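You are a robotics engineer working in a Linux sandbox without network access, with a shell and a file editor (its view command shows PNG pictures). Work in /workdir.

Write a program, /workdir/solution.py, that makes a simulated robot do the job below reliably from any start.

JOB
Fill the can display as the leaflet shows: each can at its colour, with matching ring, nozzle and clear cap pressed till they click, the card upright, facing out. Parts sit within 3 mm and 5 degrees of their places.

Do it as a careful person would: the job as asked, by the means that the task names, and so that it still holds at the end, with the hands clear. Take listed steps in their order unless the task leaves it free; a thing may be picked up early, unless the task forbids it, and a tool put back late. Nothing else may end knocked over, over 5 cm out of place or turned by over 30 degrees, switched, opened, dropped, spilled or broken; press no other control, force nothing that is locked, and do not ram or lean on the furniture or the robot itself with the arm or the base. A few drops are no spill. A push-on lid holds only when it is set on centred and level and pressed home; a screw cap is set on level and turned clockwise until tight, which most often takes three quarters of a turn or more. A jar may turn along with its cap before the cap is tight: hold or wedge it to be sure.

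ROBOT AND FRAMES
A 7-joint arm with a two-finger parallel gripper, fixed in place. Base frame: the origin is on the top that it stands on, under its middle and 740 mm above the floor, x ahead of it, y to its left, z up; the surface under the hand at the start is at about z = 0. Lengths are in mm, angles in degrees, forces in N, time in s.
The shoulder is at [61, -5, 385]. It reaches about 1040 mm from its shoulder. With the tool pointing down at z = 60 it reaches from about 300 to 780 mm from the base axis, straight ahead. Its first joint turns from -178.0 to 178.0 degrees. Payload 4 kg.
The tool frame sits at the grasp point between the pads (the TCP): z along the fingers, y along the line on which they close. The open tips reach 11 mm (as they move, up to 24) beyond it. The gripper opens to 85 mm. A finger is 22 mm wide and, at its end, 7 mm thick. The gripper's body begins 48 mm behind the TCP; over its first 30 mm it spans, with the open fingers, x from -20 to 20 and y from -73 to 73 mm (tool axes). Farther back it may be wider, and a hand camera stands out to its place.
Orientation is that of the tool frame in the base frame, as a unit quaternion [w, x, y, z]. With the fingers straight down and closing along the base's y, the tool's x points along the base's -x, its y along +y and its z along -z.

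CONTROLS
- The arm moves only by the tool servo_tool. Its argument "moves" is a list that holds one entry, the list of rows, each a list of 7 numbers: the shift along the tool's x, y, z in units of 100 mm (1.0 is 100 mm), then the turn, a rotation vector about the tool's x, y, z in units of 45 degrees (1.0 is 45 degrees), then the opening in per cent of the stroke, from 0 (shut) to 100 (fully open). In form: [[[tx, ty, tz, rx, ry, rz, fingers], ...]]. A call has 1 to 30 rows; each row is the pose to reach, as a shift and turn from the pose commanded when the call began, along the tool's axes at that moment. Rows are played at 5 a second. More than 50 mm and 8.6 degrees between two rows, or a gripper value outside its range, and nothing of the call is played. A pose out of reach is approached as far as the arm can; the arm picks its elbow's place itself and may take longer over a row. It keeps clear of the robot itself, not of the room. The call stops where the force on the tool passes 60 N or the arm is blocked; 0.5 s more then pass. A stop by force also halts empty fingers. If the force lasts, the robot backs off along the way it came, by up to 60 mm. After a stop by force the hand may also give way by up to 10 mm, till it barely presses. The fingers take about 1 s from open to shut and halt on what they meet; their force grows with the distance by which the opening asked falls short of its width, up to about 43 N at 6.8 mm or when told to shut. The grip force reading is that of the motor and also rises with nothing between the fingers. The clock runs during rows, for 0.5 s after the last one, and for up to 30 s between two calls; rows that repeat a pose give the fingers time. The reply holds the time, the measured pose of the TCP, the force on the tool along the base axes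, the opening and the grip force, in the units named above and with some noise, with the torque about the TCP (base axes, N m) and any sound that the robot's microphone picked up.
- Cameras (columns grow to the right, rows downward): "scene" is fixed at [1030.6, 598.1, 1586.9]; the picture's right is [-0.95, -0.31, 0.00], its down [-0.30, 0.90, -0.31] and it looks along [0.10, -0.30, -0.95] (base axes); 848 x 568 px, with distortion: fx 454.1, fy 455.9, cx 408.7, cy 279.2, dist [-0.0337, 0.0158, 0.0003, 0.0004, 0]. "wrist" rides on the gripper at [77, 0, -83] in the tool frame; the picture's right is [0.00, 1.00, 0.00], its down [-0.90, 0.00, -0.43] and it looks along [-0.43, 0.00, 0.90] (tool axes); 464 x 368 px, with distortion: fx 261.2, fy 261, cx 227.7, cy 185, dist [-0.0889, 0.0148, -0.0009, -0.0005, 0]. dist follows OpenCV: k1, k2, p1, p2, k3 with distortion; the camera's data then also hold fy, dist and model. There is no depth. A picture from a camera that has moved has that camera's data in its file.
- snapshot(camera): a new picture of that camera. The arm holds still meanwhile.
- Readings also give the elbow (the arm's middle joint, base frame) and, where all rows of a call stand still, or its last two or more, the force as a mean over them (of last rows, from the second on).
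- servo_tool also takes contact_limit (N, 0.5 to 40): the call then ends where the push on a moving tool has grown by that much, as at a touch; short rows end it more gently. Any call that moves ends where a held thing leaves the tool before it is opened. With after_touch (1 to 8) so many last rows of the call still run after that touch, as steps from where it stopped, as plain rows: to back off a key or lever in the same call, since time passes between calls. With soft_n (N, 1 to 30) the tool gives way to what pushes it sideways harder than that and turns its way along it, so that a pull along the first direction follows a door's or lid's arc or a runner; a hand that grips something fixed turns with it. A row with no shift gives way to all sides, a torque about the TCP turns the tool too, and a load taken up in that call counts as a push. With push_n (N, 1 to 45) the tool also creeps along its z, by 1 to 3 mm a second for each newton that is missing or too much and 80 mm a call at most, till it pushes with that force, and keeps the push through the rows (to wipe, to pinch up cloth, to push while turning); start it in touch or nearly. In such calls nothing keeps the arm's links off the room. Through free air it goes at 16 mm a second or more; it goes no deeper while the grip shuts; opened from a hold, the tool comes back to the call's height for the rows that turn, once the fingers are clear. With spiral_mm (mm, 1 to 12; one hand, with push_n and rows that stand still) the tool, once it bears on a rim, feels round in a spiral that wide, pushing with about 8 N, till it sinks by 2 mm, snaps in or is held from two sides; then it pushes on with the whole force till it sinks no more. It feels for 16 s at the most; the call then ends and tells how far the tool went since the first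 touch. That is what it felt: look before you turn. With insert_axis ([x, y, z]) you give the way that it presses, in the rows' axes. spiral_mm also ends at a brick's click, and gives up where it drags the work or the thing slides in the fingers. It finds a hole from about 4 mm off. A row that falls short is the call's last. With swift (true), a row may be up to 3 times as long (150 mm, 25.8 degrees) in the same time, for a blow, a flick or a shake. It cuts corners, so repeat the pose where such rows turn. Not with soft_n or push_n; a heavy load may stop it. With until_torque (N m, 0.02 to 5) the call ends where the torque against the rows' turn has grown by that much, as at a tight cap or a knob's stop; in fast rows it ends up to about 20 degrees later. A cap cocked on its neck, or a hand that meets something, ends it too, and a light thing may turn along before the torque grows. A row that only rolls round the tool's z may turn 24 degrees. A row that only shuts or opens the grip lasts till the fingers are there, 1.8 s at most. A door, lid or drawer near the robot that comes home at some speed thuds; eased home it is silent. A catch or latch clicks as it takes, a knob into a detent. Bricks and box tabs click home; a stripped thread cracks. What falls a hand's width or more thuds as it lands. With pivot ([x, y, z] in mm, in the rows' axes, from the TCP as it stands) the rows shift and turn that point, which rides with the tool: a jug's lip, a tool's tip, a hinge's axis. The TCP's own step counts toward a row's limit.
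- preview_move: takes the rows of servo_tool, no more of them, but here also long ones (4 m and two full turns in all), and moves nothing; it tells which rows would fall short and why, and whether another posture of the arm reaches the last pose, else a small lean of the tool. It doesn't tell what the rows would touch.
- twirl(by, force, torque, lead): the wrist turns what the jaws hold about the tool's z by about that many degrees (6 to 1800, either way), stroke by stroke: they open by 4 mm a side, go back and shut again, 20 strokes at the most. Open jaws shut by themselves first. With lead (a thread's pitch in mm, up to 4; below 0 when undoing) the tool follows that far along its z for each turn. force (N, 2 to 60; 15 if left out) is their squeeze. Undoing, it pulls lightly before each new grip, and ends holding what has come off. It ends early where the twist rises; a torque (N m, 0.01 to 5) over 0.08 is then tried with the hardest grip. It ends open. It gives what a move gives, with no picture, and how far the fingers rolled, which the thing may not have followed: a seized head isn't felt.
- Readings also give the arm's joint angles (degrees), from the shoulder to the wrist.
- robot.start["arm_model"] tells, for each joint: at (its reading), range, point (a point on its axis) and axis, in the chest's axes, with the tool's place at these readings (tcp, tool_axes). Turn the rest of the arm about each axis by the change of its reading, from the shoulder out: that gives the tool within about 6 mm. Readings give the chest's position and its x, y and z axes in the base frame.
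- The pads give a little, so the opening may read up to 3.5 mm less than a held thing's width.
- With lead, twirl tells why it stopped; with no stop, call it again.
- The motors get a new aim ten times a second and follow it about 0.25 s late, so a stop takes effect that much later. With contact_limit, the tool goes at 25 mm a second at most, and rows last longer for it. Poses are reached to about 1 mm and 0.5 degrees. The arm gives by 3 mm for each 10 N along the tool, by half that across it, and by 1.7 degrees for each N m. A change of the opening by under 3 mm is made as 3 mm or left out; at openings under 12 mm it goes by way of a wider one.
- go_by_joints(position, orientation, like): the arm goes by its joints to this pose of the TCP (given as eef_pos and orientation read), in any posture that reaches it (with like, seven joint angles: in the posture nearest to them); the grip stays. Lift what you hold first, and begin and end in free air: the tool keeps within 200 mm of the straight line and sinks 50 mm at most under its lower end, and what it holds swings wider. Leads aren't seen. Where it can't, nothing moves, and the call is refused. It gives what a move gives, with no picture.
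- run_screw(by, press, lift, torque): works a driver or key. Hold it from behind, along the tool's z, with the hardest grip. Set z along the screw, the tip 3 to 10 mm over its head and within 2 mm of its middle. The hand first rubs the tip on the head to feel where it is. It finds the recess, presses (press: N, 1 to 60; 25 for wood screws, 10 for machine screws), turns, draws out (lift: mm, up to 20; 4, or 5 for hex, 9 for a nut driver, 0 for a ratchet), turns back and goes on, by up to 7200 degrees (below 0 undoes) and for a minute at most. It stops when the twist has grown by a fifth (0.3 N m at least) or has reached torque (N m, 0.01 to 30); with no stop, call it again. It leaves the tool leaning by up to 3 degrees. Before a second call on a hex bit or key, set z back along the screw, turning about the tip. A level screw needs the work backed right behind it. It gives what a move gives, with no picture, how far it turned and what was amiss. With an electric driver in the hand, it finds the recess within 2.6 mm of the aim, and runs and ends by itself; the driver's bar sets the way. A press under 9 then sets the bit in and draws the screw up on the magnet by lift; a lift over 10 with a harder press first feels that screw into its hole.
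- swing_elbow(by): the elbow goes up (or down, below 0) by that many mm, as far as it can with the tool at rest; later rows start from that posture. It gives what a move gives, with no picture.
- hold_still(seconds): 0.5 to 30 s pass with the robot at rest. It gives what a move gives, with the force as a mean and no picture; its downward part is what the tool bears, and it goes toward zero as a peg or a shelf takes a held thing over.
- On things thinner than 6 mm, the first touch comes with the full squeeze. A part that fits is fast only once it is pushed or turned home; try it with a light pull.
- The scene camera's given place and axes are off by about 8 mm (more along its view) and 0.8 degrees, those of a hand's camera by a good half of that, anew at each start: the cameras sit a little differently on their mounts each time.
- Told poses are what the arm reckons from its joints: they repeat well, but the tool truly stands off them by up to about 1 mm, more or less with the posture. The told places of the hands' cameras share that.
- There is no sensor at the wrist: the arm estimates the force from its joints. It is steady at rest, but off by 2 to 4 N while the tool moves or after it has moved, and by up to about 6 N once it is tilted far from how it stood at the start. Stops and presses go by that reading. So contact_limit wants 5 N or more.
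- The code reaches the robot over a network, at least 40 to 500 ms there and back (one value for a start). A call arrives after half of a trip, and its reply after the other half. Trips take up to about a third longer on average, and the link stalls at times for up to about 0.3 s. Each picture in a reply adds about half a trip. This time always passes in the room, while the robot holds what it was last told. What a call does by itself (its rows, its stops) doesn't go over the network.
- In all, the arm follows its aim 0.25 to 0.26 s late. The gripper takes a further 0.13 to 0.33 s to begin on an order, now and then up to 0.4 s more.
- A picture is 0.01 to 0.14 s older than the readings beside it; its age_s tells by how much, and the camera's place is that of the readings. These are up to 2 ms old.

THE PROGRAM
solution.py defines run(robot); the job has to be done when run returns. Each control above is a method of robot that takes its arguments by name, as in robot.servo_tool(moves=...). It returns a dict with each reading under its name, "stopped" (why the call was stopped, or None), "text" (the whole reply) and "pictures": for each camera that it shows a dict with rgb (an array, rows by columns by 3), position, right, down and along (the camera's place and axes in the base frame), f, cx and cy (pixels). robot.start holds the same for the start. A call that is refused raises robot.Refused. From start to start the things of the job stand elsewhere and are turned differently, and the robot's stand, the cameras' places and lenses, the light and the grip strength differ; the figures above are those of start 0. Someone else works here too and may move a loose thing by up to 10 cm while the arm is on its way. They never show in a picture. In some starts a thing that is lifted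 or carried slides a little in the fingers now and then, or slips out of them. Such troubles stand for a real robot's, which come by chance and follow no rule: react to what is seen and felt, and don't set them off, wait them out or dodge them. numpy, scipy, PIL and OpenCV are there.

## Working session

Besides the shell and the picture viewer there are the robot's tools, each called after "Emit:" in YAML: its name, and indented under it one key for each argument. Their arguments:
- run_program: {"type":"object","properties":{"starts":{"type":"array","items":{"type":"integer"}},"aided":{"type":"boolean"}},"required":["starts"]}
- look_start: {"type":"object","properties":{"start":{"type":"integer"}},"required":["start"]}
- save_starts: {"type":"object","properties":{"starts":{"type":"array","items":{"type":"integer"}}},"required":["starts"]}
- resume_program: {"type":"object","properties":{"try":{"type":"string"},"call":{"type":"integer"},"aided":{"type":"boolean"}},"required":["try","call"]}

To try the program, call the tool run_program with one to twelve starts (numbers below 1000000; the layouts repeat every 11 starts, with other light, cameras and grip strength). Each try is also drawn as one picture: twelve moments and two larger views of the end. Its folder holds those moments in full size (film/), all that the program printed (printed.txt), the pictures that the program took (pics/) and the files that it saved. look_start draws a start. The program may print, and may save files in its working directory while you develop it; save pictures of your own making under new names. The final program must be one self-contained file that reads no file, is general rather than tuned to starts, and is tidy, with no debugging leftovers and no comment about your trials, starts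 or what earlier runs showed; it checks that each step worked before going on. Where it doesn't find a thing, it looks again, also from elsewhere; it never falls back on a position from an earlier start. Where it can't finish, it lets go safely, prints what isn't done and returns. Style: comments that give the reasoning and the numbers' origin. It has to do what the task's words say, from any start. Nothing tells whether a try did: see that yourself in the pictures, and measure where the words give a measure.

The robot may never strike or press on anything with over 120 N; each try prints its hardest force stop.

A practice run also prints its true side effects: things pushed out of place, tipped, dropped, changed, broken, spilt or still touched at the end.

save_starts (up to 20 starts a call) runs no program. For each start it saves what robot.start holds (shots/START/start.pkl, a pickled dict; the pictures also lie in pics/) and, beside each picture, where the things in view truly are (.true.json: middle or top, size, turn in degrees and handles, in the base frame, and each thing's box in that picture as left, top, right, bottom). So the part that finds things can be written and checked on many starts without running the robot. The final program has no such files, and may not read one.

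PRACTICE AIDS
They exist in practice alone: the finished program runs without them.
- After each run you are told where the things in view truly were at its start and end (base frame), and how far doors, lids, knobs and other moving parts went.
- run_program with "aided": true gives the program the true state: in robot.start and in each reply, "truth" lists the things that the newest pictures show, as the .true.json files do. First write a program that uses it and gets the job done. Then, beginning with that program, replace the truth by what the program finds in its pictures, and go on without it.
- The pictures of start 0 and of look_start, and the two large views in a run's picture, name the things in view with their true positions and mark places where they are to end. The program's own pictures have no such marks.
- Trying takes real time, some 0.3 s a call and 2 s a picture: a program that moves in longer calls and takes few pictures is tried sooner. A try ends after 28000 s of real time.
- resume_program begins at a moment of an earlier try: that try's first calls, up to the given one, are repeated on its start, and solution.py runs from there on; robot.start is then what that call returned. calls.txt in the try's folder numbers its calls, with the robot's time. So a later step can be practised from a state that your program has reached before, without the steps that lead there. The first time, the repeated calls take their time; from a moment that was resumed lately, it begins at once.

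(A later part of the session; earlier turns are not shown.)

View /workdir/runs/039_start86/film.png

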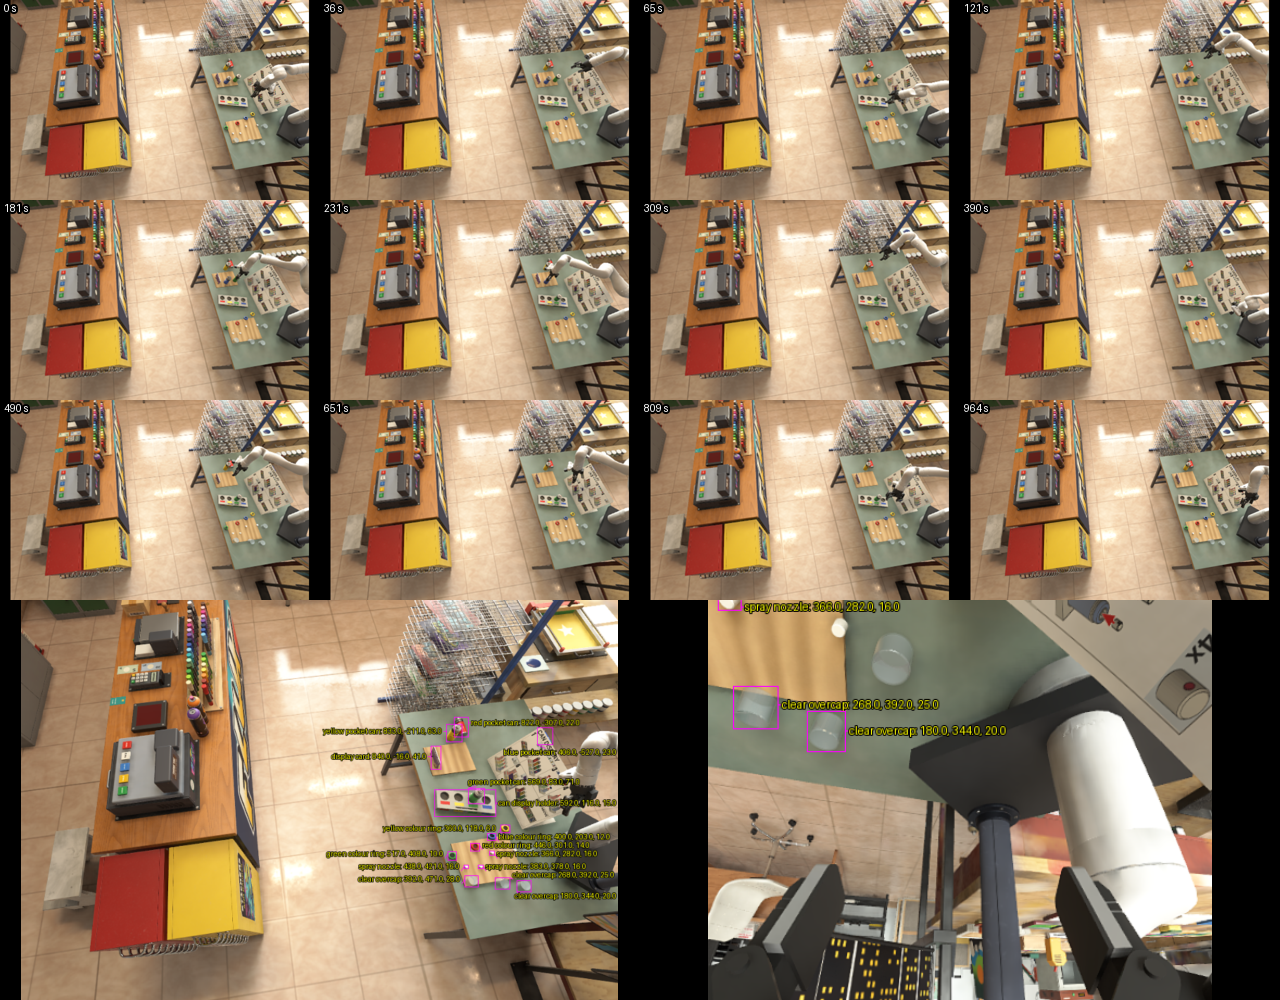

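```bash
cd /workdir/my && ./lg.sh 039_start86 1 100 all | grep -v "^[0-9]* \. \(go_by\|servo\).*xxx" | sed -n '1,200p' | grep -n "SURVEY\|leaflet\|PART\|^7[0-9]\|^8[0-9]" | cut -c1-220; cat src/e_scene.py
```

```text
11:15 leaflet [137.3 136.2 136.8 137.2 134.8 131.8] [440.8 -66.8]
50:41 SURVEY holder [592.1 116.3 15.] t0 y-150 
51:41 SURVEY red can [822.9 -307.7 22.5] t90 y42 
52:41 SURVEY yellow can [833.1 -211.1 62.5] t0 y6 
53:41 SURVEY green can [677.1 -130.8 70.5] t0 y-1 
54:41 SURVEY blue can [748.6 -48.2 70.5] t0 y3 
55:41 SURVEY red ring [446.3 301.2 14.] t0 y2 
56:41 SURVEY yellow ring [360.2 117.8 6.] t0 y-2 
57:41 SURVEY green ring [517.4 407.4 10.6] t14 y-9 
58:41 SURVEY blue ring [400.5 202.5 12.8] t23 y4 
59:41 SURVEY nozzle [439.2 420.8 16.] t0 y2 
60:41 SURVEY nozzle [366.3 281.4 16.] t0 y-1 
61:41 SURVEY nozzle [279.8 203.5 16.] t0 y-4 
62:41 SURVEY nozzle [383.5 377.5 16.] t0 y-1 
63:41 SURVEY cap [393.1 471.7 26.] t6 y1 
64:41 SURVEY cap [179.9 343.9 19.5] t0 y1 
65:41 SURVEY cap [219.3 175.6 19.5] t0 y-0 
66:41 SURVEY cap [268.2 392.2 24.7] t14 y5 
67:41 SURVEY card [839.1 -18.4 40.5] t0 y135 
68:41 SURVEY lost []
69:41 #### PART green can green
105:65 #### PART blue can blue
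111:70 = blue can [748.2 -48.1 70.5] t0 y-0 pres [0.84, 0.87]
112:70 take c0.2 [748.2 -48.1 99.] lean0 head-186 q [-4. 66. 0. 37. 0. 77. -2.]
113:71 . servo 2 [714. -28.3 197.9] F [2.4 2.3 0.5] op 60.7 g 0.0 q 
114:72 . go_by [748.2 -48.2 178.1] F [2.9 0.9 0.2] op 60.7 g 0.1 q [-4 66 1 37 0 77 -2] 
115:73 place blue can [748.3 -48.5 70.5] t0 y0 pres 0.89 1.00
116:74 . servo 3 [748.3 -48.2 178.2] F [3. 0.8 0.2] op 60.7 g 0.0 q 
117:75 . servo 22 T [748.5 -48.8 98.7] F [1.5 1.3 0.4] op 60.7 g 0.0 q 
118:76 place blue can [748.3 -48.4 70.5] t0 y0 pres 0.76 1.00
119:77 . servo 3 [748.6 -48.8 99.] F [1.7 1.4 -0.2] op 60.7 g 0.1 q 
120:78 . servo 2 [748.7 -48.7 99.1] F [1.6 1.4 -0.4] op 44.9 g 26.4 q 
121:78 took [-0.4 -0. 91.1] pitch 180.0
122:79 . servo 5 [748.2 -48.5 184.6] F [2.4 1.3 -2.6] op 44.9 g 26.5 q 
123:79 > deliver blue can True
124:79 bring True [508.3 46.4 99.1] lean0 head-180 q [6. 37. 0. 104. 0. 39. -6.]
125:80 . go_by [736.4 -36.7 198.2] F [0.7 2.1 0.2] op 15.6 g 1.2 q [-3 62 0 42 0 75 -2] the held thing left the tool; the commanded pose is now the measured one 
126:80 !! TROUBLE the blue can slipped out of the fingers
127:80 > pick blue can
128:81 . servo 2 [735.9 -37.5 196.9] F [2.3 1.3 -0.3] op 85.2 g 0.0 q 
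129:81 > inspect blue can
130:81 > search blue can
131:82 . go_by [738.9 -36.4 241.1] F [1.3 2.8 -0.9] op 85.2 g 0.2 q [-4 55 -1 50 0 69 3] 
132:84 . go_by [736.4 71.7 215.5] F [3.2 0.3 -0.4] op 85.2 g 0.0 q [14 67 -1 30 20 88 73] 
133:86 . go_by [708. -141. 215.8] F [1.6 0.5 -1.4] op 85.2 g 0.0 q [-21 60 2 46 -22 77 -78] 
134:87 find ['blue can None']
135:88 . go_by [664.8 -54.5 235.1] F [1.2 1.3 -0.1] op 85.2 g 0.1 q [-8 51 2 59 -8 73 -63] 


# ------------------------------------------------------------------------------ what is where

BOARD_HEIGHT = 8


def turned_over(T, part):
    return T @ pose(2 * part.pivot * Z, about(Y, 180))


class Scene:
    """The things of the job and their surroundings. A thing whose T is None is lost, or in the hand."""

    def __init__(self):
        self.camera = Camera()
        self.table, self.boards, self.fixtures = None, [], list(ROBOT)
        self.leaflet, self.holder, self.card = Leaflet('leaflet'), Holder('holder'), Card('card')
        self.parts = [Can('can', c) for c in COLOURS] + [Ring('ring', c) for c in COLOURS]
        self.parts += [Nozzle('nozzle') for _ in COLOURS] + [Cap('cap') for _ in COLOURS] + [self.card]

    def known(self, but=()):
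        return [t for t in (self.leaflet, self.holder, *self.parts) if t.T is not None and t not in but]

    def obstacles(self, but=()):
        return self.known(but) + self.fixtures

    def display(self):
        return [self.holder] + [p for p in self.parts if p.seated]

    def home(self, part):
        """The cans stand within 0.7 mm of their pockets' middles, which is closer than they can be measured."""
        return self.holder.T @ part.seat

    def inside_table(self, places):
        return (self.table.size[:2] / 2 - abs((places - self.table.centre) @ self.table.T[:3, :2])).min(-1)

    def inside_room(self, places):
        """How far places are from the furniture. A poster stand overhangs the table's left end by up to
        30 mm and a wire rack stands 130 mm off its right end; in front is an aisle, behind it a narrow one."""
        axes = self.table.T[:3, :2] * np.sign(self.table.T[[1, 0], [0, 1]])
        left, ahead = np.moveaxis((places - self.table.centre) @ axes, -1, 0)
        length, width = self.table.size[:2] / 2
        return np.min([length - 30 - left, length + 90 + left, width + 400 - ahead, width + 200 + ahead], 0)

    def floor(self, places):
        """The height of the table or board under places."""
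        height = np.zeros(places.shape[:-1])
        for board in self.boards:
            height[board.distance(places * [1, 1, 0] + 4 * Z) < 0] = BOARD_HEIGHT
        return height

    # -- laying outlines over pictures

    def masks(self, thing, views):
        """For each view, the pixels in which nothing hides the thing. All views look down, so only what
        is higher than the thing, or about as high and nearer, can do that, and only near the line of sight."""
        others, masks = [(t, t.top) for t in self.known([thing])], []
        centre, top = thing.centre, thing.top
        for view in views:
            eye = view.T[:3, 3]
            cover = [t for t, height in others
                     if height > (centre[2] if norm((t.centre - eye)[:2]) < norm((centre - eye)[:2]) - 20 else top + 2)
                     and t.distance(np.linspace(centre, eye, 30)).min() < norm(thing.size) / 2 + 25]
            cover += [held for held in view.held if held is not thing]
            masks.append(view.unhidden(cover, not view.between_pads(thing)))
        return masks

    def scorer(self, things, views):
        """A function that scores poses of the first thing, the others riding with it, at a blur in mm."""
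        looks = [(view, thing, mask, inv(things[0].T) @ thing.T)
                 for thing in things for view, mask in zip(views, self.masks(thing, views))
                 if sample(mask, view.pixels(apply(thing.T, thing.skin() * 1.2))).any()]

        def score(poses, mm):
            return sum((view.match(thing.outline, inv(view.T) @ poses @ relative, view.blur_for(thing, mm), mask, mm < 2)
                        for view, thing, mask, relative in looks), np.zeros(len(poses)))
        return score

    def fit(self, things, views, spread, axes=np.eye(3), doubt=None):
        """Move things, as one body, to where the views show them, and return the score. Spread tells how
        far they may be off along and about the axes; doubt, where given, what is likely."""
        start, middle, score = things[0].T, things[0].centre, self.scorer(things, views)
        spread = np.array(spread, float) + 1e-6
        doubt = 2 * spread if doubt is None else np.array(doubt, float) + 1e-6

        def poses(x):
            return pose(middle + x[..., :3] @ axes.T, spin(x[..., 3:] @ axes.T)) @ shifted(start, -middle)

        def cost(x):
            # One standard deviation costs as much as a quarter of a pixel's miss on a small part.
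            return (3 * np.log1p((x / doubt) ** 2) + 300 * np.maximum(abs(x) / spread - 5, 0)).sum(1)

        x, reach = np.zeros(6), spread[:3].max()
        for share in (1, .4, .15, .05):
            x = climb(lambda x: score(poses(x), reach * share) - cost(x),
                      spread * share, x, 5, 24 * (spread > 1e-3).sum())
            if reach * share < .5:
                break
        move = poses(x) @ inv(start)
        for thing in things:
            thing.T = move @ thing.T
        return score(things[0].T[None], 1.5)[0]

    def presence(self, thing, views, outline=None):
        """The share of a thing's visible outline that has an edge of the right kind, and how much of
        the outline is visible, in whole outlines."""
        found = visible = shares = 0
        for view, mask in zip(views, self.masks(thing, views)):
            pieces = view.trace(outline or thing.marks, (inv(view.T) @ thing.T)[None], BLURS[1], mask)
            strength, length, shows = (np.hstack(p) for p in zip(*pieces))
            # Edges are weaker in the shade, by the square of the light.
            light = sample(view.soft(BLURS[2]), view.pixels(apply(thing.T, thing.skin()))).mean().clip(.7, 1)
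            found += (np.clip(strength / .1 / light ** 2, -1, 1) * length * shows).sum()
            visible += (length * shows).sum()
            shares += (length * shows).sum() / length.sum()
        return found / max(visible, 1), shares

    def painted(self, part, views):
        """From 0 to 1, how well a part's own colour shows on it, so that a ring and some wood can't pass for a
        can, nor a board's corner for the card. Print and glare take up much of a label, so its best view counts."""
        shares = []
        for view, mask in zip(views, self.masks(part, views)):
            points = part.paint(apply(inv(part.T), view.T[None, :3, 3]))
            if points is not None:
                points = apply(part.T, points[0])
                shows = sample(mask, view.pixels(points)) > 0
                if shows.mean() > .4:
                    tints = np.array(view.tints(points))[:, shows]
                    shares.append((likeness(part.colour or 'other', *tints) - likeness('bare', *tints)).mean())
        shares = np.clip(np.array(shares or [1]) / .4, 0, 1)
        return shares.max() if part.colour else shares.mean()

    def gone(self, thing, views):
        """Whether the last of the views that has a clear sight of a thing's place shows it empty."""
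        for view in views[::-1]:
            present, visible = self.presence(thing, [view])
            if visible > .6 and thing.shows_from(view.T[:3, 3]):
                return present < thing.evident / 2
        return False

    def best_start(self, thing, views, starts, mm, count=1):
        thing.T = starts[len(starts) // 2]
        masks = [view.unhidden(self.known([thing])) for view in views]
        scores = sum(view.match(thing.outline, inv(view.T) @ starts, view.blur_for(thing, mm), mask)
                     for view, mask in zip(views, masks))
        return starts[np.argsort(-scores)[:count]]

    def choose(self, thing, views, starts, reach):
        """Fit the thing from each start and keep the best."""
        results = []
        for thing.T in starts:
            score = self.fit([thing], views, thing.leeway(reach))
            # In doubt, standing is the likelier. A nozzle's outline is much the same any way up.
            doubt = .03 * (thing.T[2, 2] < .7)
            if isinstance(thing, Nozzle):
                doubt += np.mean([view.shading_miss(*thing.shading()) for view in views])
            results.append((score - abs(score) * doubt, thing.T))
        score, thing.T = max(results, key=lambda result: result[0])
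        return score

    # -- the surroundings

    def bare_table(self, views):
        """The places, as x and y, that show the table's green."""
        self.camera.learn_tint(views)
        points = chart_points(0, step=6)
        green = cv2.blur(chart(views, 'table', points), (3, 3))
        _, labels, stats, _ = cv2.connectedComponentsWithStats(np.uint8(green > .25))
        large = np.isin(labels, 1 + np.flatnonzero(stats[1:, cv2.CC_STAT_AREA] > 400))
        if not large.any():
            raise Trouble('the table is not in view')
        return np.float32(points[large][:, :2])

    def find_table(self, views):
        """The smallest rectangle round the green, but for stray patches, with its x along its length."""
        points = self.bare_table(views)
        rough = cv2.minAreaRect(points)[2]
        frames = about(Z, rough + np.arange(-10, 10, .25))[:, :2, :2]
        low, high = np.quantile(points @ frames, [.01, .99], axis=1)
        best = (high - low).prod(1).argmin()
        middle, size = frames[best] @ (low + high)[best] / 2, (high - low)[best] * 1.02 + 6
        yaw = np.degrees(np.arctan2(*frames[best, ::-1, 0])) + 90 * (size[0] < size[1])
        self.table = Thing('table', on_surface([*middle, 0], yaw), (max(size), min(size), 0))

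    def sheet_merit(self, poses, views, masks):
        """For poses of the leaflet, from 0 (anywhere else) to 2: how well the views agree on its print, plus
        the share of its outline that has an edge, less twice the share that shows table or wood instead.
        No one of these would do, since the sheet is as dark as the table in shade and as pale as the floor."""
        points, prints, sums = apply(poses, Leaflet.PRINT), [], 0
        for view, mask in zip(views, masks):
            eyes = apply(inv(poses @ Leaflet.SHEET), view.T[None, :3, 3]) - 150 * Y
            in_front = eyes[..., 2] > .25 * norm(eyes, axis=-1)
            pixels, bare = view.pixels(points), likeness('bare', *view.tints(points))
            (edge, length, edge_shows), = view.trace(self.leaflet.outline, inv(view.T) @ poses, BLURS[2], mask)
            shows, length = sample(mask, pixels) * 1., length * edge_shows * in_front
            sums += np.array([[(bare * shows).sum(1), shows.sum(1)],
                              [(np.tanh(edge / .1) * length).sum(1), length.sum(1)]])
            fine, coarse = (sample(view.soft(blur), pixels).mean(-1) + .1 for blur in (BLURS[2], 8))
            prints.append((np.tanh(5 * np.log(fine / coarse)), shows * in_front))
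        shared, total = 0, .05 * len(Leaflet.PRINT)         # a small overlap must not pass for agreement
        for (a, shows_a), (b, shows_b) in itertools.combinations(prints, 2):
            shared += (2 * a * b * shows_a * shows_b).sum(1)
            total += ((a * a + b * b) * shows_a * shows_b).sum(1)
        bare, edged = sums[:, 0] / (sums[:, 1] + 100)
        return shared / total + edged - 2 * bare

    def find_leaflet(self, views):
        """Its lower edge is somewhere on the border of the bare table or boards, with table under its foot.
        Return the merit of the best place."""
        points, masks = chart_points(0, step=6), [view.unhidden(ROBOT) for view in views]
        bare = cv2.GaussianBlur(chart(views, 'bare', points), (0, 0), 2)
        back = -np.stack(np.gradient(bare), -1)
        border = (norm(back, axis=-1) > .04) & (abs(bare - .45) < .15)
        starts = on_surface(points[border], np.degrees(np.arctan2(-back[border, 0], back[border, 1])))
        feet = apply(starts, 90 * Y[None])[:, 0]
        starts = starts[(self.inside_table(feet) > 0) & (ROBOT[0].distance(feet + 80 * Z) > 60)]
        merits, results = self.sheet_merit(starts, views, masks), []
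        for _ in range(6):
            start = starts[merits.argmax()]
            merits[norm(starts[:, :3, 3] - start[:3, 3], axis=1) < 40] = -np.inf
            x = climb(lambda x: self.sheet_merit(start @ on_surface(x * [1, 1, 0], x[:, 2]), views, masks),
                      [25, 10, 6], np.zeros(3), 10, 60)
            results.append(start @ on_surface(x * [1, 1, 0], x[2]))
        merits = self.sheet_merit(np.array(results), views, masks)
        self.leaflet.T = results[merits.argmax()]
        self.report_merit(merits)
        return merits.max()

    def find_holder(self, views):
        """Any two of its coloured patches, at the right distance, give a guess."""
        holder, points, guesses = self.holder, chart_points(30), []
        riders = self.display()[1:]
        hidden_by = self.known([holder] + riders)
        patches = {c: summits(chart(views, c, points, hidden_by), points, 7, .1, 8) for c in COLOURS}
        for first, second in itertools.combinations(COLOURS, 2):
            for a, b in itertools.product(patches[first], patches[second]):
                if abs(norm(b - a) - (POCKET_X[second] - POCKET_X[first])) < 25:
                    guess = on_surface((a + b) / 2, np.degrees(np.arctan2(*(b - a)[1::-1])))
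                    guesses.append(guess @ pose([-(POCKET_X[first] + POCKET_X[second]) / 2, 21, -30]))
        old = holder.T
        if guesses:
            self.choose(holder, views, self.best_start(holder, views, np.array(guesses), 6, 3), 6)
        if not guesses or self.presence(holder, views)[0] < holder.evident:
            holder.T = old
            return False
        for part in riders:
            part.T = holder.T @ inv(old) @ part.T
        return True

    def calibrate(self, views):
        """Find the camera's true seat on the hand, as that with which all views agree on the holder."""
        holder, x = self.holder, np.zeros(9)
        start, masks = holder.T, self.masks(holder, views)
        doubt = np.array([4, 4, 4, .5, .5, .5])             # the stated error of the camera's mount

        def poses(x):
            return pose(x[..., :3], spin(x[..., 3:6])), start @ on_surface(x[..., 6:] * [1, 1, 0], x[..., 8])

        def score(x):
            offset, T = poses(x)
            return sum(view.match(holder.outline, inv(view.told @ offset) @ T, blur, mask, blur < 2)
                       for view, mask in zip(views, masks)) - 6 * ((x[:, :6] / doubt) ** 2).sum(1)

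        for blur, share in zip(BLURS[[3, 2, 1, 0, 0]], (1, .6, .3, .12, .05)):
            x = climb(score, share * np.r_[doubt, 3, 3, 1], x, 10, 200)
        self.camera.offset, holder.T = poses(x)

    def find_boards(self, views):
        points = chart_points(BOARD_HEIGHT)
        wood = (chart(views, 'wood', points, self.known()) > .3) & (self.inside_table(points) > -10)
        wood = cv2.morphologyEx(np.uint8(wood), cv2.MORPH_OPEN, np.ones((3, 3)))
        count, labels, stats, _ = cv2.connectedComponentsWithStats(wood)
        self.boards = []
        for label in 1 + np.flatnonzero(stats[1:, cv2.CC_STAT_AREA] > 1000):
            middle, size, yaw = cv2.minAreaRect(np.float32(points[labels == label][:, :2]))
            self.boards.append(Thing('board', on_surface([*middle, 0], yaw), (*np.add(size, 3), BOARD_HEIGHT)))

    # -- the loose parts

    def rests(self, part, place):
        """The poses in which a part may stand at a place, and those in which it may lie there."""
        foot = place * [1, 1, 0] + self.floor(place[None])[0] * Z
        standing = on_surface(foot, [0] if part.round else np.arange(0, 180, 10))
        lying = on_surface(foot + part.width / 2 * Z, HEADINGS[::2] if part.round else HEADINGS[:12])
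        lying = lying @ pose(part.pivot * Y, about(X, 90))
        return [standing, lying]

    def locate(self, part, views, place, within, guess=None):
        """Fit a part in whatever way it rests near a place, and return the score."""
        shifts = np.stack(grid(*[np.linspace(-within, within, 7)] * 2, [0]), -1)
        starts = [self.best_start(part, views, shifted(rests[:, None], shifts).reshape(-1, 4, 4), within / 4)[0]
                  for rests in self.rests(part, place)]
        if isinstance(part, (Can, Cap)):
            starts.append(turned_over(starts[1], part))
        score = self.choose(part, views, starts + [guess] * (guess is not None), max(within / 4, 2))
        if part is self.card:
            self.face_card(views)
        return score

    def right_way_up(self, part, views):
        ways = [part.T, turned_over(part.T, part)]
        if isinstance(part, (Ring, Cap)) and part.lying:
            # From the side their ends look alike. It is taken to point as it was laid, and is seen again standing.
            wrong = -part.T[:3, 2] @ part.last_pose[:3, 2]
        elif isinstance(part, Ring):
            # Only its slight taper tells: by about a tenth of the match if it lies flat, and hardly if it is tilted.
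            scores = []
            for i, part.T in enumerate(ways):
                self.fit([part], views, part.leeway(2))
                self.settle(part, views)
                ways[i] = part.T
                scores.append(self.scorer([part], views)(part.T[None], .5)[0])
            doubt = .05 if min(abs(T[2, 2]) for T in ways) > .999 else .15
            wrong = scores[1] - scores[0] * (1 + doubt * ways[0][:3, 2] @ part.last_pose[:3, 2])
        else:
            wrong = sum(part.wrong_way_up(view, apply(inv(part.T), view.T[None, :3, 3])[0]) for view in views)
        part.T = ways[int(wrong > 0)]

    def settle(self, part, views):
        """A part that seems to stand or lie nearly flat does so exactly: fit it again that way. It must do so, however
        it seems, where it has nothing to lean on or would reach into the table."""
        tilt, reach = angle_from_up(part.T[:3, 2]), part.size.max() / 2 + 7
        flat = 90 * round(tilt / 90)
        under = self.floor(part.centre + cylindrical(reach, np.radians(HEADINGS), 0))
        alone = np.ptp(under) == 0 and all(t.distance(part.centre[None]) > reach for t in self.obstacles([part]))
        if abs(tilt - flat) > (30 if alone or part.bottom < -3 else 6 if flat != 90 else 3):
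            return
        axis = np.cross(Z, part.T[:3, 2] + 1e-9 * X)
        axes = about(axis / norm(axis), flat - tilt) @ part.T[:3, :3]
        lift = (part.width if flat == 90 else part.height) / 2
        floors = np.array([0, BOARD_HEIGHT])
        misses = abs(part.centre[2] - lift - floors)
        best = (misses + (3 + 6 * alone) * (floors != self.floor(part.centre[None]))).argmin()
        if misses[best] < 5 + 4 * alone:
            part.T = pose([*part.centre[:2], floors[best] + lift], axes) @ pose(-part.height / 2 * Z)
            self.fit([part], views, [1.5, 1.5, 0, 0, 0, 2 * (flat == 90 or not part.round)])

    def face_card(self, views):
        """Of the four ways in which the card fills its outline, take the one that suits its print. The
        purple face has far less green than the white back, and a white headline across its upper part.
        Where neither shows, the card is taken to point as it did, and not to stand on its head."""
        card, masks = self.card, self.masks(self.card, views)
        bands = np.stack(grid([44, 48, 52, 21, 17, 13], [0], np.linspace(-40, 40, 17))[::-1], -1)

        def merit(T):
            votes = .015 * T[:3, 0] @ card.last_pose[:3, 0] + .04 * T[2, 2]
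            for view, mask in zip(views, masks):
                eye = apply(inv(T), view.T[None, :3, 3])[0] - card.pivot * Z
                facing, (red, blue, light) = -eye[1] / norm(eye), view.tints(apply(T, bands))
                purple = np.clip(np.quantile(red + blue, .8) - .35, -.15, .15)      # the slot may hide much of it
                headline = np.log(np.divide(*light.reshape(2, -1).mean(1))) * (facing > .3 and purple > 0)
                if abs(facing) > .15:
                    shows = sample(mask, view.pixels(apply(T, bands))).mean()
                    votes += (purple + headline * (shows > .9)) * shows * facing * 200 / norm(eye)
            return votes

        ways = card.T @ pose(axes=about(Z, [0, 180]))
        card.T = max([*ways, *turned_over(ways, card)], key=merit)

    def find(self, part, views):
        """Search the views for the holder, or for a part and its lost twins; tell whether it was found."""
        if part is self.holder:
            return self.find_holder(views)
        part.T, part.sunk = None, 0
        # The sign that gives each away, the height at which it lies, its size, and how near it is to the part.
        signs = {Can: [(part.colour, 35, 12, 24)], Ring: [(part.colour, 14, 12, 10)], Nozzle: [('white', 18, 4, 6)],
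                 Cap: [('clear', 28, 12, 12)], Card: [('white', 71, 3, 15), ('other', 8, 20, 18)]}
        return len(views) > 1 and any(self.find_by(part, views, *sign) for sign in signs[type(part)])

    def find_by(self, part, views, kind, z, blur, within):
        twins = [p for p in self.parts if p.name == part.name and p.T is None and p is not part]
        points, hidden_by, found = chart_points(z), self.known() + ROBOT, []
        values = chart(views, kind, points, hidden_by, True) * (self.inside_table(points) > 15)
        if part is self.card and kind == 'white':
            values = streaks(values, 37)
        masks = [view.unhidden(hidden_by) for view in views]
        for place in summits(values, points, blur, .08, 5 + 3 * len(twins)):
            showing = [view for view, mask in zip(views, masks) if sample(mask, view.pixels(place[None]))[0]]
            nearest = sorted(showing, key=lambda view: norm(view.T[:3, 3] - place))[:4]
            if len(nearest) > 1:
                score = self.locate(part, nearest, place, within)
                present, visible = self.presence(part, nearest)
                present *= self.painted(part, nearest)
                mirage = sum(norm(part.centre - missed) < 25 for missed in part.missed_at) > 1
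                on_table = self.inside_table(part.centre) > 20 and part.bottom > -12
                if present > part.evident and visible > 1.1 and on_table and not mirage:
                    found.append((present ** 2 * score, part.T, nearest))
                self.report_candidate(part, place, score, present, visible)
        part.T, waiting = None, [part] + twins
        for _, T, nearest in sorted(found, key=lambda f: -f[0]):
            centre = apply(T, part.height / 2 * Z[None])
            if waiting and all(t.distance(centre)[0] > part.width / 5 for t in self.known() + ROBOT):
                waiting[0].T = T
                self.settle(waiting.pop(0), nearest)
        return part.T is not None

    def find_parts(self, views):
        """Find all parts afresh, each kind before those that it could pass for: a can for a ring, a blue
        ring for a cap, the glare on a cap for a nozzle."""
        for part in self.parts:
            part.T = None
        for kinds in ((Can, Card), (Ring, Cap, Nozzle)):
            for part in {part.name: part for kind in kinds for part in self.parts if isinstance(part, kind)}.values():
                self.find(part, views)
            self.find_boards(views)

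    def report_candidate(self, *a):
        pass

    def report_merit(self, *a):
        pass
```

```bash
cd /workdir/my && cat src/g_plan.py
```

```text
# ------------------------------------------------------------------------- choosing hand poses

PLAY = 8            # between each open finger and a part: several times the error of a fit


def crowding(gap):
    """The cost of passing a thing by this gap."""
    return np.where(gap > 2.5, 3 * np.maximum(1 - gap / 20, 0) ** 2, np.inf)


def firmness(part, grip):
    """How much of the part's wall the pads (22 by 37 mm) bear on, as a share of what is needed."""
    x, _, z = np.moveaxis(apply(grip, np.outer(np.linspace(*part.wall, 60), Z)), -1, 0)
    tip = fingertip(part.width)
    borne = (part.wall[1] - part.wall[0]) * ((abs(x) < 10.5) & (z < tip) & (z > tip - 37)).mean(-1)
    return np.minimum(borne / part.bearing, 1)


def unfitness(part, grip):
    """The cost of bringing a part home in a grip. A push would twist it out of a scant one, and a deep
    grip of the card brings the hand too near the caps."""
    firm = firmness(part, grip)
    return 15 * np.maximum(.85 - firm, 0) * part.snaps + 30 * (firm > .6) * (not part.round)


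def grips(part):
    """The ways to hold a part, as its poses in the tool frame, and what each costs. The hand may
    lean about the line of closing, and the pads may bear nearer their tips or corners."""
    hold, lean, depth, side = grid(part.holds, np.arange(-180, 180, 10), [-1, .5, 2, 4, 6.5, 10, 15], [0, -3, 3, -6, 6])
    axes = downward(0, lean)
    offset = np.stack([side, 0 * side, depth - fingertip(part.width)], -1)
    held = inv(pose(np.outer(hold, Z) + (axes @ offset[..., None])[..., 0], axes))
    firm, body = firmness(part, held), hand_balls(part.width)[-15:]
    fits = (firm > .35) & ((part.distance(body[:, :3], held) - body[:, 3]).min(1) > 5)
    held, cost = held[fits], (3 * (1 - firm) + .03 * abs(side) + .3 * (hold != part.holds[0]))[fits]
    if part.round:
        return held, cost
    return np.vstack([held, held @ pose(axes=about(Z, 180))]), np.tile(cost, 2)


def upright_grip(card, grip):
    """The card held by the middle of its upper edge, facing the same way as in this grip."""
    tool = pose((card.height + fingertip(card.width) - 14) * Z, downward(180 * (grip[1, 1] < 0)))
    return inv(tool)


class Planner:
    """Chooses where the hand should stand to look at, take or put a thing."""

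    def __init__(self, arm):
        self.arm, self.scene = arm, arm.scene
        # Where a part may be brought, each with the cost of the further handling that it leaves.
        self.goals = [(self.seat_poses, 0), (self.standing_poses, 4), (self.lying_poses, 12), (self.upturned_poses, 24)]

    def vantage(self, place, distance, earlier, subject, side):
        """A posture from which the camera sees a place, or several at once: from another side than in the
        earlier views, or from the side asked for."""
        places = np.reshape(place, (-1, 1, 1, 3))
        place = places.mean((0, 1, 2))
        heading, pitch, scale = grid(HEADINGS, [12, 25, 38, 50], [1, 1.25, 1.6])
        axes = downward(heading, pitch - 18)
        # The place is to show a little above the picture's middle, clear of the fingers.
        sight = axes @ about(-Y, 18) @ Z
        eyes = place - sight * (distance * scale)[:, None]
        joints, cost = easiest(pose(eyes - axes @ CAMERA[:3, 3], axes))
        cost = cost / 2 + 2 * (scale - 1) + abs(pitch - 30) / 40 + abs(joints - self.arm.joints).max(1) / 120
        cost += 8 * sight @ side
        for view in earlier:
            other = (place - view.T[:3, 3]) / norm(place - view.T[:3, 3])
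            cost += 4 * np.maximum(1 - norm(sight - other, axis=1) / .7, 0)
        if len(subject) == 1:
            cost += [3 * (not subject[0].shows_from(eye)) for eye in eyes]
        rays = places + (eyes[:, None] - places) * np.linspace(.1, 1, 19)[:, None]
        for thing in self.scene.known(subject):
            cost += .3 * np.clip(12 - thing.distance(rays).min((0, 2)), 0, 15)
        usable = np.flatnonzero(np.isfinite(cost))
        if len(usable):
            cost[usable] += crowding((self.arm.clearance(joints[usable]) - 20) / 2)
        if not np.isfinite(cost).any():
            raise Trouble('no place to look from')
        return joints[np.nanargmin(cost)]

    def rough_costs(self, part, T, tools):
        """What hand poses at a part in pose T cost by their lean and by the arm's posture alone. The
        fingertips' corners must stay above the part's lowest point."""
        lean, sideways = angle_from_up(-tools[..., :3, 2]), abs(tools[..., 2, 1])
        corners = tools[..., 2, 3] + fingertip(part.width) * tools[..., 2, 2] - 10 * abs(tools[..., 2, 0])
        cost = np.full(lean.shape, np.inf)
        usable = (lean < 66) & (sideways < .4) & (corners > apply(T, part.skin())[:, 2].min())
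        if usable.any():
            cost[usable] = easiest(tools[usable])[1] + (lean[usable] / 40) ** 2 + 3 * sideways[usable]
        return cost

    def path_costs(self, paths, opening, **surroundings):
        """What each of these series of hand poses costs in strain and crowding, and its postures."""
        both = postures(paths)
        strains = strain(both).max(1)
        joints = both[np.arange(len(both)), :, strains.argmin(1)]
        cost = strains.min(1) / 2 + abs(np.diff(joints, axis=1)).max((1, 2)) / 60
        usable = np.isfinite(cost)
        cost[~usable] = np.inf
        if usable.any():
            gaps = self.arm.clearance(joints[usable].reshape(-1, 7), opening, False, **surroundings)
            cost[usable] += crowding(gaps.reshape(usable.sum(), -1).min(1))
        return cost, joints

    def best_pose(self, part, tools, rough, rise, play, **surroundings):
        """Of these hand poses at a part, the cheapest that can also be come to from straight above."""
        tools, rough = tools[np.argsort(rough)[:48]], np.sort(rough)[:48]
        column = shifted(tools[:, None], np.outer([0, 12, 30, rise / 2, rise], Z))
        cost, joints = self.path_costs(column, part.width + 2 * play, **surroundings)
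        cost += rough
        usable = np.flatnonzero(np.isfinite(cost))
        if not len(usable):
            return np.inf, None, None
        cost[usable] += crowding(self.arm.clearance(joints[usable, 0], part.width, False, **surroundings)) / 2
        return cost.min(), tools[cost.argmin()], joints[cost.argmin(), -1]

    def surroundings(self, part, T):
        """What counts as being in the way of the hand at a part in pose T. On a can the fingers come
        close to what is under the part, and need only stay above the part's underside."""
        under = [p for p in self.scene.parts if p.seated and norm((p.centre - T[:3, 3])[:2]) < 25 and T[2, 3] > 90]
        return dict(ignore=[part] + under, floor=T[2, 3] if under else 0)

    def take_poses(self, part):
        """The part's frame turned every way that makes no difference, beginning with its y level."""
        if not part.round:
            return part.T[None]
        up = part.T[2, :3]
        return part.T @ pose(axes=about(Z, HEADINGS + np.degrees(np.arctan2(up[1], up[0]))))

    def seat_poses(self, part):
        """The poses in which the part is home. The card may lean out a little in its slot, which takes
        the hand away from the caps."""
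        turns = about(Z, HEADINGS) if part.round else about(X, [0, 4])
        return self.scene.home(part) @ pose(part.short * Z, turns)

    def from_front(self, places):
        return norm(places - apply(self.scene.holder.T, -130 * Y[None]), axis=1)

    def spare_places(self, part, radius):
        """A few free, flat spots within easy reach, well apart, and their bearings from the arm."""
        places = chart_points(0, step=20).reshape(-1, 3)
        places[:, 2] = self.scene.floor(places)
        room = np.min([t.distance(places + 15 * Z) for t in self.scene.obstacles([part])]
                      + [self.scene.inside_table(places)], 0)
        footprint = cylindrical(radius + 30, np.radians(HEADINGS), 0)
        flat = (self.scene.floor(places[:, None] + footprint) == places[:, 2:]).all(1)
        x, y, _ = (places - SHOULDER).T
        merit = np.minimum(room, 150) - np.maximum(abs(np.hypot(x, y) - 520) - 80, 0)
        # The card has only a scant grip for the rest of its way, so that should be short.
        merit -= (.03 if part.round else .6) * self.from_front(places)
        merit -= 2000 * (~flat | (room < radius + 25) | (x < 130))
        chosen = []
        while len(chosen) < 3 and merit.max() > -1000:
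            chosen.append(merit.argmax())
            merit[norm(places - places[chosen[-1]], axis=1) < 130] = -np.inf
        if not chosen:
            raise Trouble(f'there is no free spot for the {part.name}')
        return places[chosen, None], np.degrees(np.arctan2(y, x))[chosen, None]

    def standing_poses(self, part):
        """The card stands in the arm's own plane, where the hand rights itself by the wrist's bend alone."""
        places, bearings = self.spare_places(part, min(part.size[0] / 2, 40))
        return on_surface(places, bearings + (HEADINGS if part.round else [0, 180])).reshape(-1, 4, 4)

    def lying_poses(self, part):
        """The ways to lay a part down from which it can be stood up."""
        places, bearings = self.spare_places(part, part.height / 2)
        poses = on_surface(places + part.width / 2 * Z, bearings + HEADINGS[::3]).reshape(-1, 4, 4)
        poses, trial, costs = poses @ pose(-part.height / 2 * X, about(Y, 90)), copy.copy(part), []
        for trial.T in poses:
            costs.append(self.take(trial, self.goals[part.snaps:2])[0])
        poses = poses[np.array(costs) <= min(costs) + 4]
        return np.vstack([poses, poses @ pose(axes=about(Z, 180))])

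    def upturned_poses(self, part):
        """Still upside down, but with room round it for turning it over."""
        return turned_over(self.standing_poses(part), part) @ pose((2 * part.pivot - part.height) * Z)

    def put(self, part, goal, poses, grip):
        """Cost, hand pose and posture above it for bringing a part in this grip to one of a goal's poses."""
        tools = poses @ inv(grip)
        rough = self.rough_costs(part, poses[0], tools)
        if goal == self.seat_poses:
            rough += unfitness(part, grip)
        elif not part.round:
            rough += self.put(part, self.seat_poses, self.seat_poses(part), upright_grip(part, grip))[0]
            rough += self.from_front(poses[:, :3, 3]) / 100
        return self.best_pose(part, tools, rough, part.entry + HOVER, 6, **self.surroundings(part, poses[0]))

    def bring(self, part, grip, may_insert):
        """Whether a part in this grip is best brought straight home, the hand pose for putting it,
        and the posture above that."""
        best = np.inf, False, None, None
        for goal, extra in self.goals[not may_insert:2 + 2 * part.round]:
            if extra < best[0]:
                cost, tool, above = self.put(part, goal, goal(part), grip)
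                if cost + extra < best[0]:
                    best = cost + extra, goal == self.seat_poses, tool, above
        if best[2] is not None:
            return best[1:]
        # It sits too badly in the fingers for any of these, so it is just lowered till something touches.
        places, bearings = self.spare_places(part, part.height / 2)
        depth = max(apply(grip, part.skin())[:, 2].max(), fingertip(part.width))
        tools = pose(places + depth * Z, downward(bearings + HEADINGS)).reshape(-1, 4, 4)
        joints, cost = easiest(shifted(tools, HOVER * Z))
        return False, tools[cost.argmin()], joints[cost.argmin()]

    def take(self, part, goals=None):
        """The cost, the hand pose at which to take a part, and the posture above it: chosen together
        with the pose for putting it, since the grip is the same for both."""
        held, weakness = grips(part)
        tools = self.take_poses(part) @ inv(held)[:, None]
        rough = self.rough_costs(part, part.T, tools)
        for tool in part.shunned:
            rough += 3 * (abs(tools[..., :3, :3] - tool[:3, :3]).max((-1, -2)) < .45)
        usable = np.flatnonzero(np.isfinite(rough.min(1)))
        best = np.inf, None, None
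        for goal, extra in goals or self.goals[part.needs_standing:2 + 2 * part.round]:
            if extra >= best[0] or not len(usable):
                break
            poses = goal(part)
            turned = self.rough_costs(part, poses[0], poses @ inv(held[usable])[:, None]).min(1)
            turned += unfitness(part, held[usable]) * (goal == self.seat_poses)
            bounds = extra + weakness[usable] + rough[usable].min(1) + turned
            for bound, i in sorted(zip(bounds, usable))[:100]:
                if bound >= best[0]:
                    break
                rise = max(part.top - tools[i, rough[i].argmin(), 2, 3] + 45, 50)
                cost, tool, joints = self.best_pose(part, tools[i], rough[i], rise,
                                                    PLAY, **self.surroundings(part, part.T))
                cost += extra + weakness[i]
                if cost < best[0]:
                    cost += self.put(part, goal, poses, held[i])[0]
                if cost < best[0]:
                    best = cost, tool, joints
        return best

    def flat_room(self, places):
        """The gap between low places and the things on the table, or its edge."""
        scene = self.scene
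        gaps = [thing.distance(places * [1, 1, 0] + 15 * Z) for thing in scene.obstacles(scene.parts)]
        return np.min(gaps + [scene.inside_table(places)], 0)

    def slide(self, goals, costs):
        """Which of these poses of the flat card, each with its own cost, it is best slid to, and the first
        straight leg of the way: one corner will do to get round the holder or a board."""
        card = self.scene.card
        ends = apply(goals, card.pivot * Z[None])
        rims = (apply(goals, rectangle(0, 32.5, 110, 65, 0, (4, 2))[:, [0, 2, 1]]) - ends)[:, None]
        corners = np.vstack([card.centre, chart_points(0, card.centre[:2], (400, 400), 50).reshape(-1, 3)])
        corners = corners[np.r_[True, np.isfinite(easiest(pose(corners[1:] + 30 * Z, downward(0)))[1])]]

        def leg(*stops):
            # 1 for each 100 mm, and far more for running into a board's side or a thing, or off the table.
            a, b = np.broadcast_arrays(*stops, ends)[:2]
            middles = np.linspace(a, b, 16)
            way = middles[..., None, :] + rims
            climbs = (np.diff(self.scene.floor(way), axis=0) > 0).any(-1) & (self.scene.floor(middles[:-1]) == 0)
            gaps = self.flat_room(way).min(-1)
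            hits = np.maximum(np.clip(gaps[:1] - 1, -12, 3) - gaps, 0).max(0)
            return norm((b - a)[..., :2], axis=-1) / 100 + 3 * climbs.sum(0) + 5 * hits

        total = costs[:, None] + leg(card.centre, corners) + leg(corners, ends) + np.arange(len(corners)).clip(0, 1)
        if not total.min() < 60:
            raise Trouble('the fallen card is hemmed in')
        best, corner = np.unravel_index(total.argmin(), total.shape)
        return best, ((corners[corner] if corner else ends[best, 0]) - card.centre) * [1, 1, 0]

    def tipping_place(self):
        """The best pose for the flat card with its lower edge against the holder, and the next leg of its way
        to just short of that."""
        scene, card, holder = self.scene, self.scene.card, self.scene.holder
        # The holder's sides, anticlockwise from its blue end: only at these places do the cans leave room for the hand.
        sides = np.array([pose(axes=about(Z, 90 * i)) @ pose([holder.size[i % 2] / 2, along, 2])
                          for i, alongs in enumerate([[-25], [], [25], range(-105, 106, 35)]) for along in alongs])
        places = holder.T @ sides @ pose(axes=about(Y, 90) @ about(Z, 90 * np.sign(card.T[2, 1])))
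        # The card, and the fingertips beyond it, need bare table. Off the holder's middle, a push would turn it.
        needed = apply(places, np.vstack([rectangle(0, 42, 116, 68, 0, (4, 2)),
                                          rectangle(0, 95, 70, 36, 0, (3, 1))])[:, [0, 2, 1]])
        costs = 8 * ((scene.floor(needed) > 0) | (self.flat_room(needed) < 0)).sum(1) + abs(sides[:, :2, 3]).min(1) / 100
        costs += 2 * (places[:, :3, 0] @ card.T[:3, 0] < .95)
        tips = apply(places, np.outer([100, 42, 15], Z)) + np.outer([35, 35, 78], Z)
        headings = [[heading_of(place) + side] for place in places for side in (90, -90)]
        costs += self.path_costs(pose(tips.repeat(2, 0), downward(headings)), 50, ignore=[card])[0].reshape(-1, 2).min(1)
        best, way = self.slide(places @ pose(8 * Z), costs)
        return places[best], way

    def turning_way(self, place):
        """The next leg of the flat card's way to where it has level room to be turned, not far from a place."""
        card = self.scene.card
        shifts = chart_points(0, (0, 0), (300, 300), 15).reshape(-1, 3)
        yards = (card.centre + shifts)[:, None] + cylindrical(68, np.radians(HEADINGS), 0)
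        costs = 8 * ((np.ptp(self.scene.floor(yards), axis=1) > 0) + 5 * (self.flat_room(yards).min(1) < 0))
        costs = costs + norm(card.centre + shifts - place[:3, 3], axis=1) / 200 + shifts.any(1)
        near = np.argsort(costs + norm(shifts, axis=1) / 100)[:90:3]
        return self.slide(shifted(card.T, shifts[near]), costs[near])[1]
```

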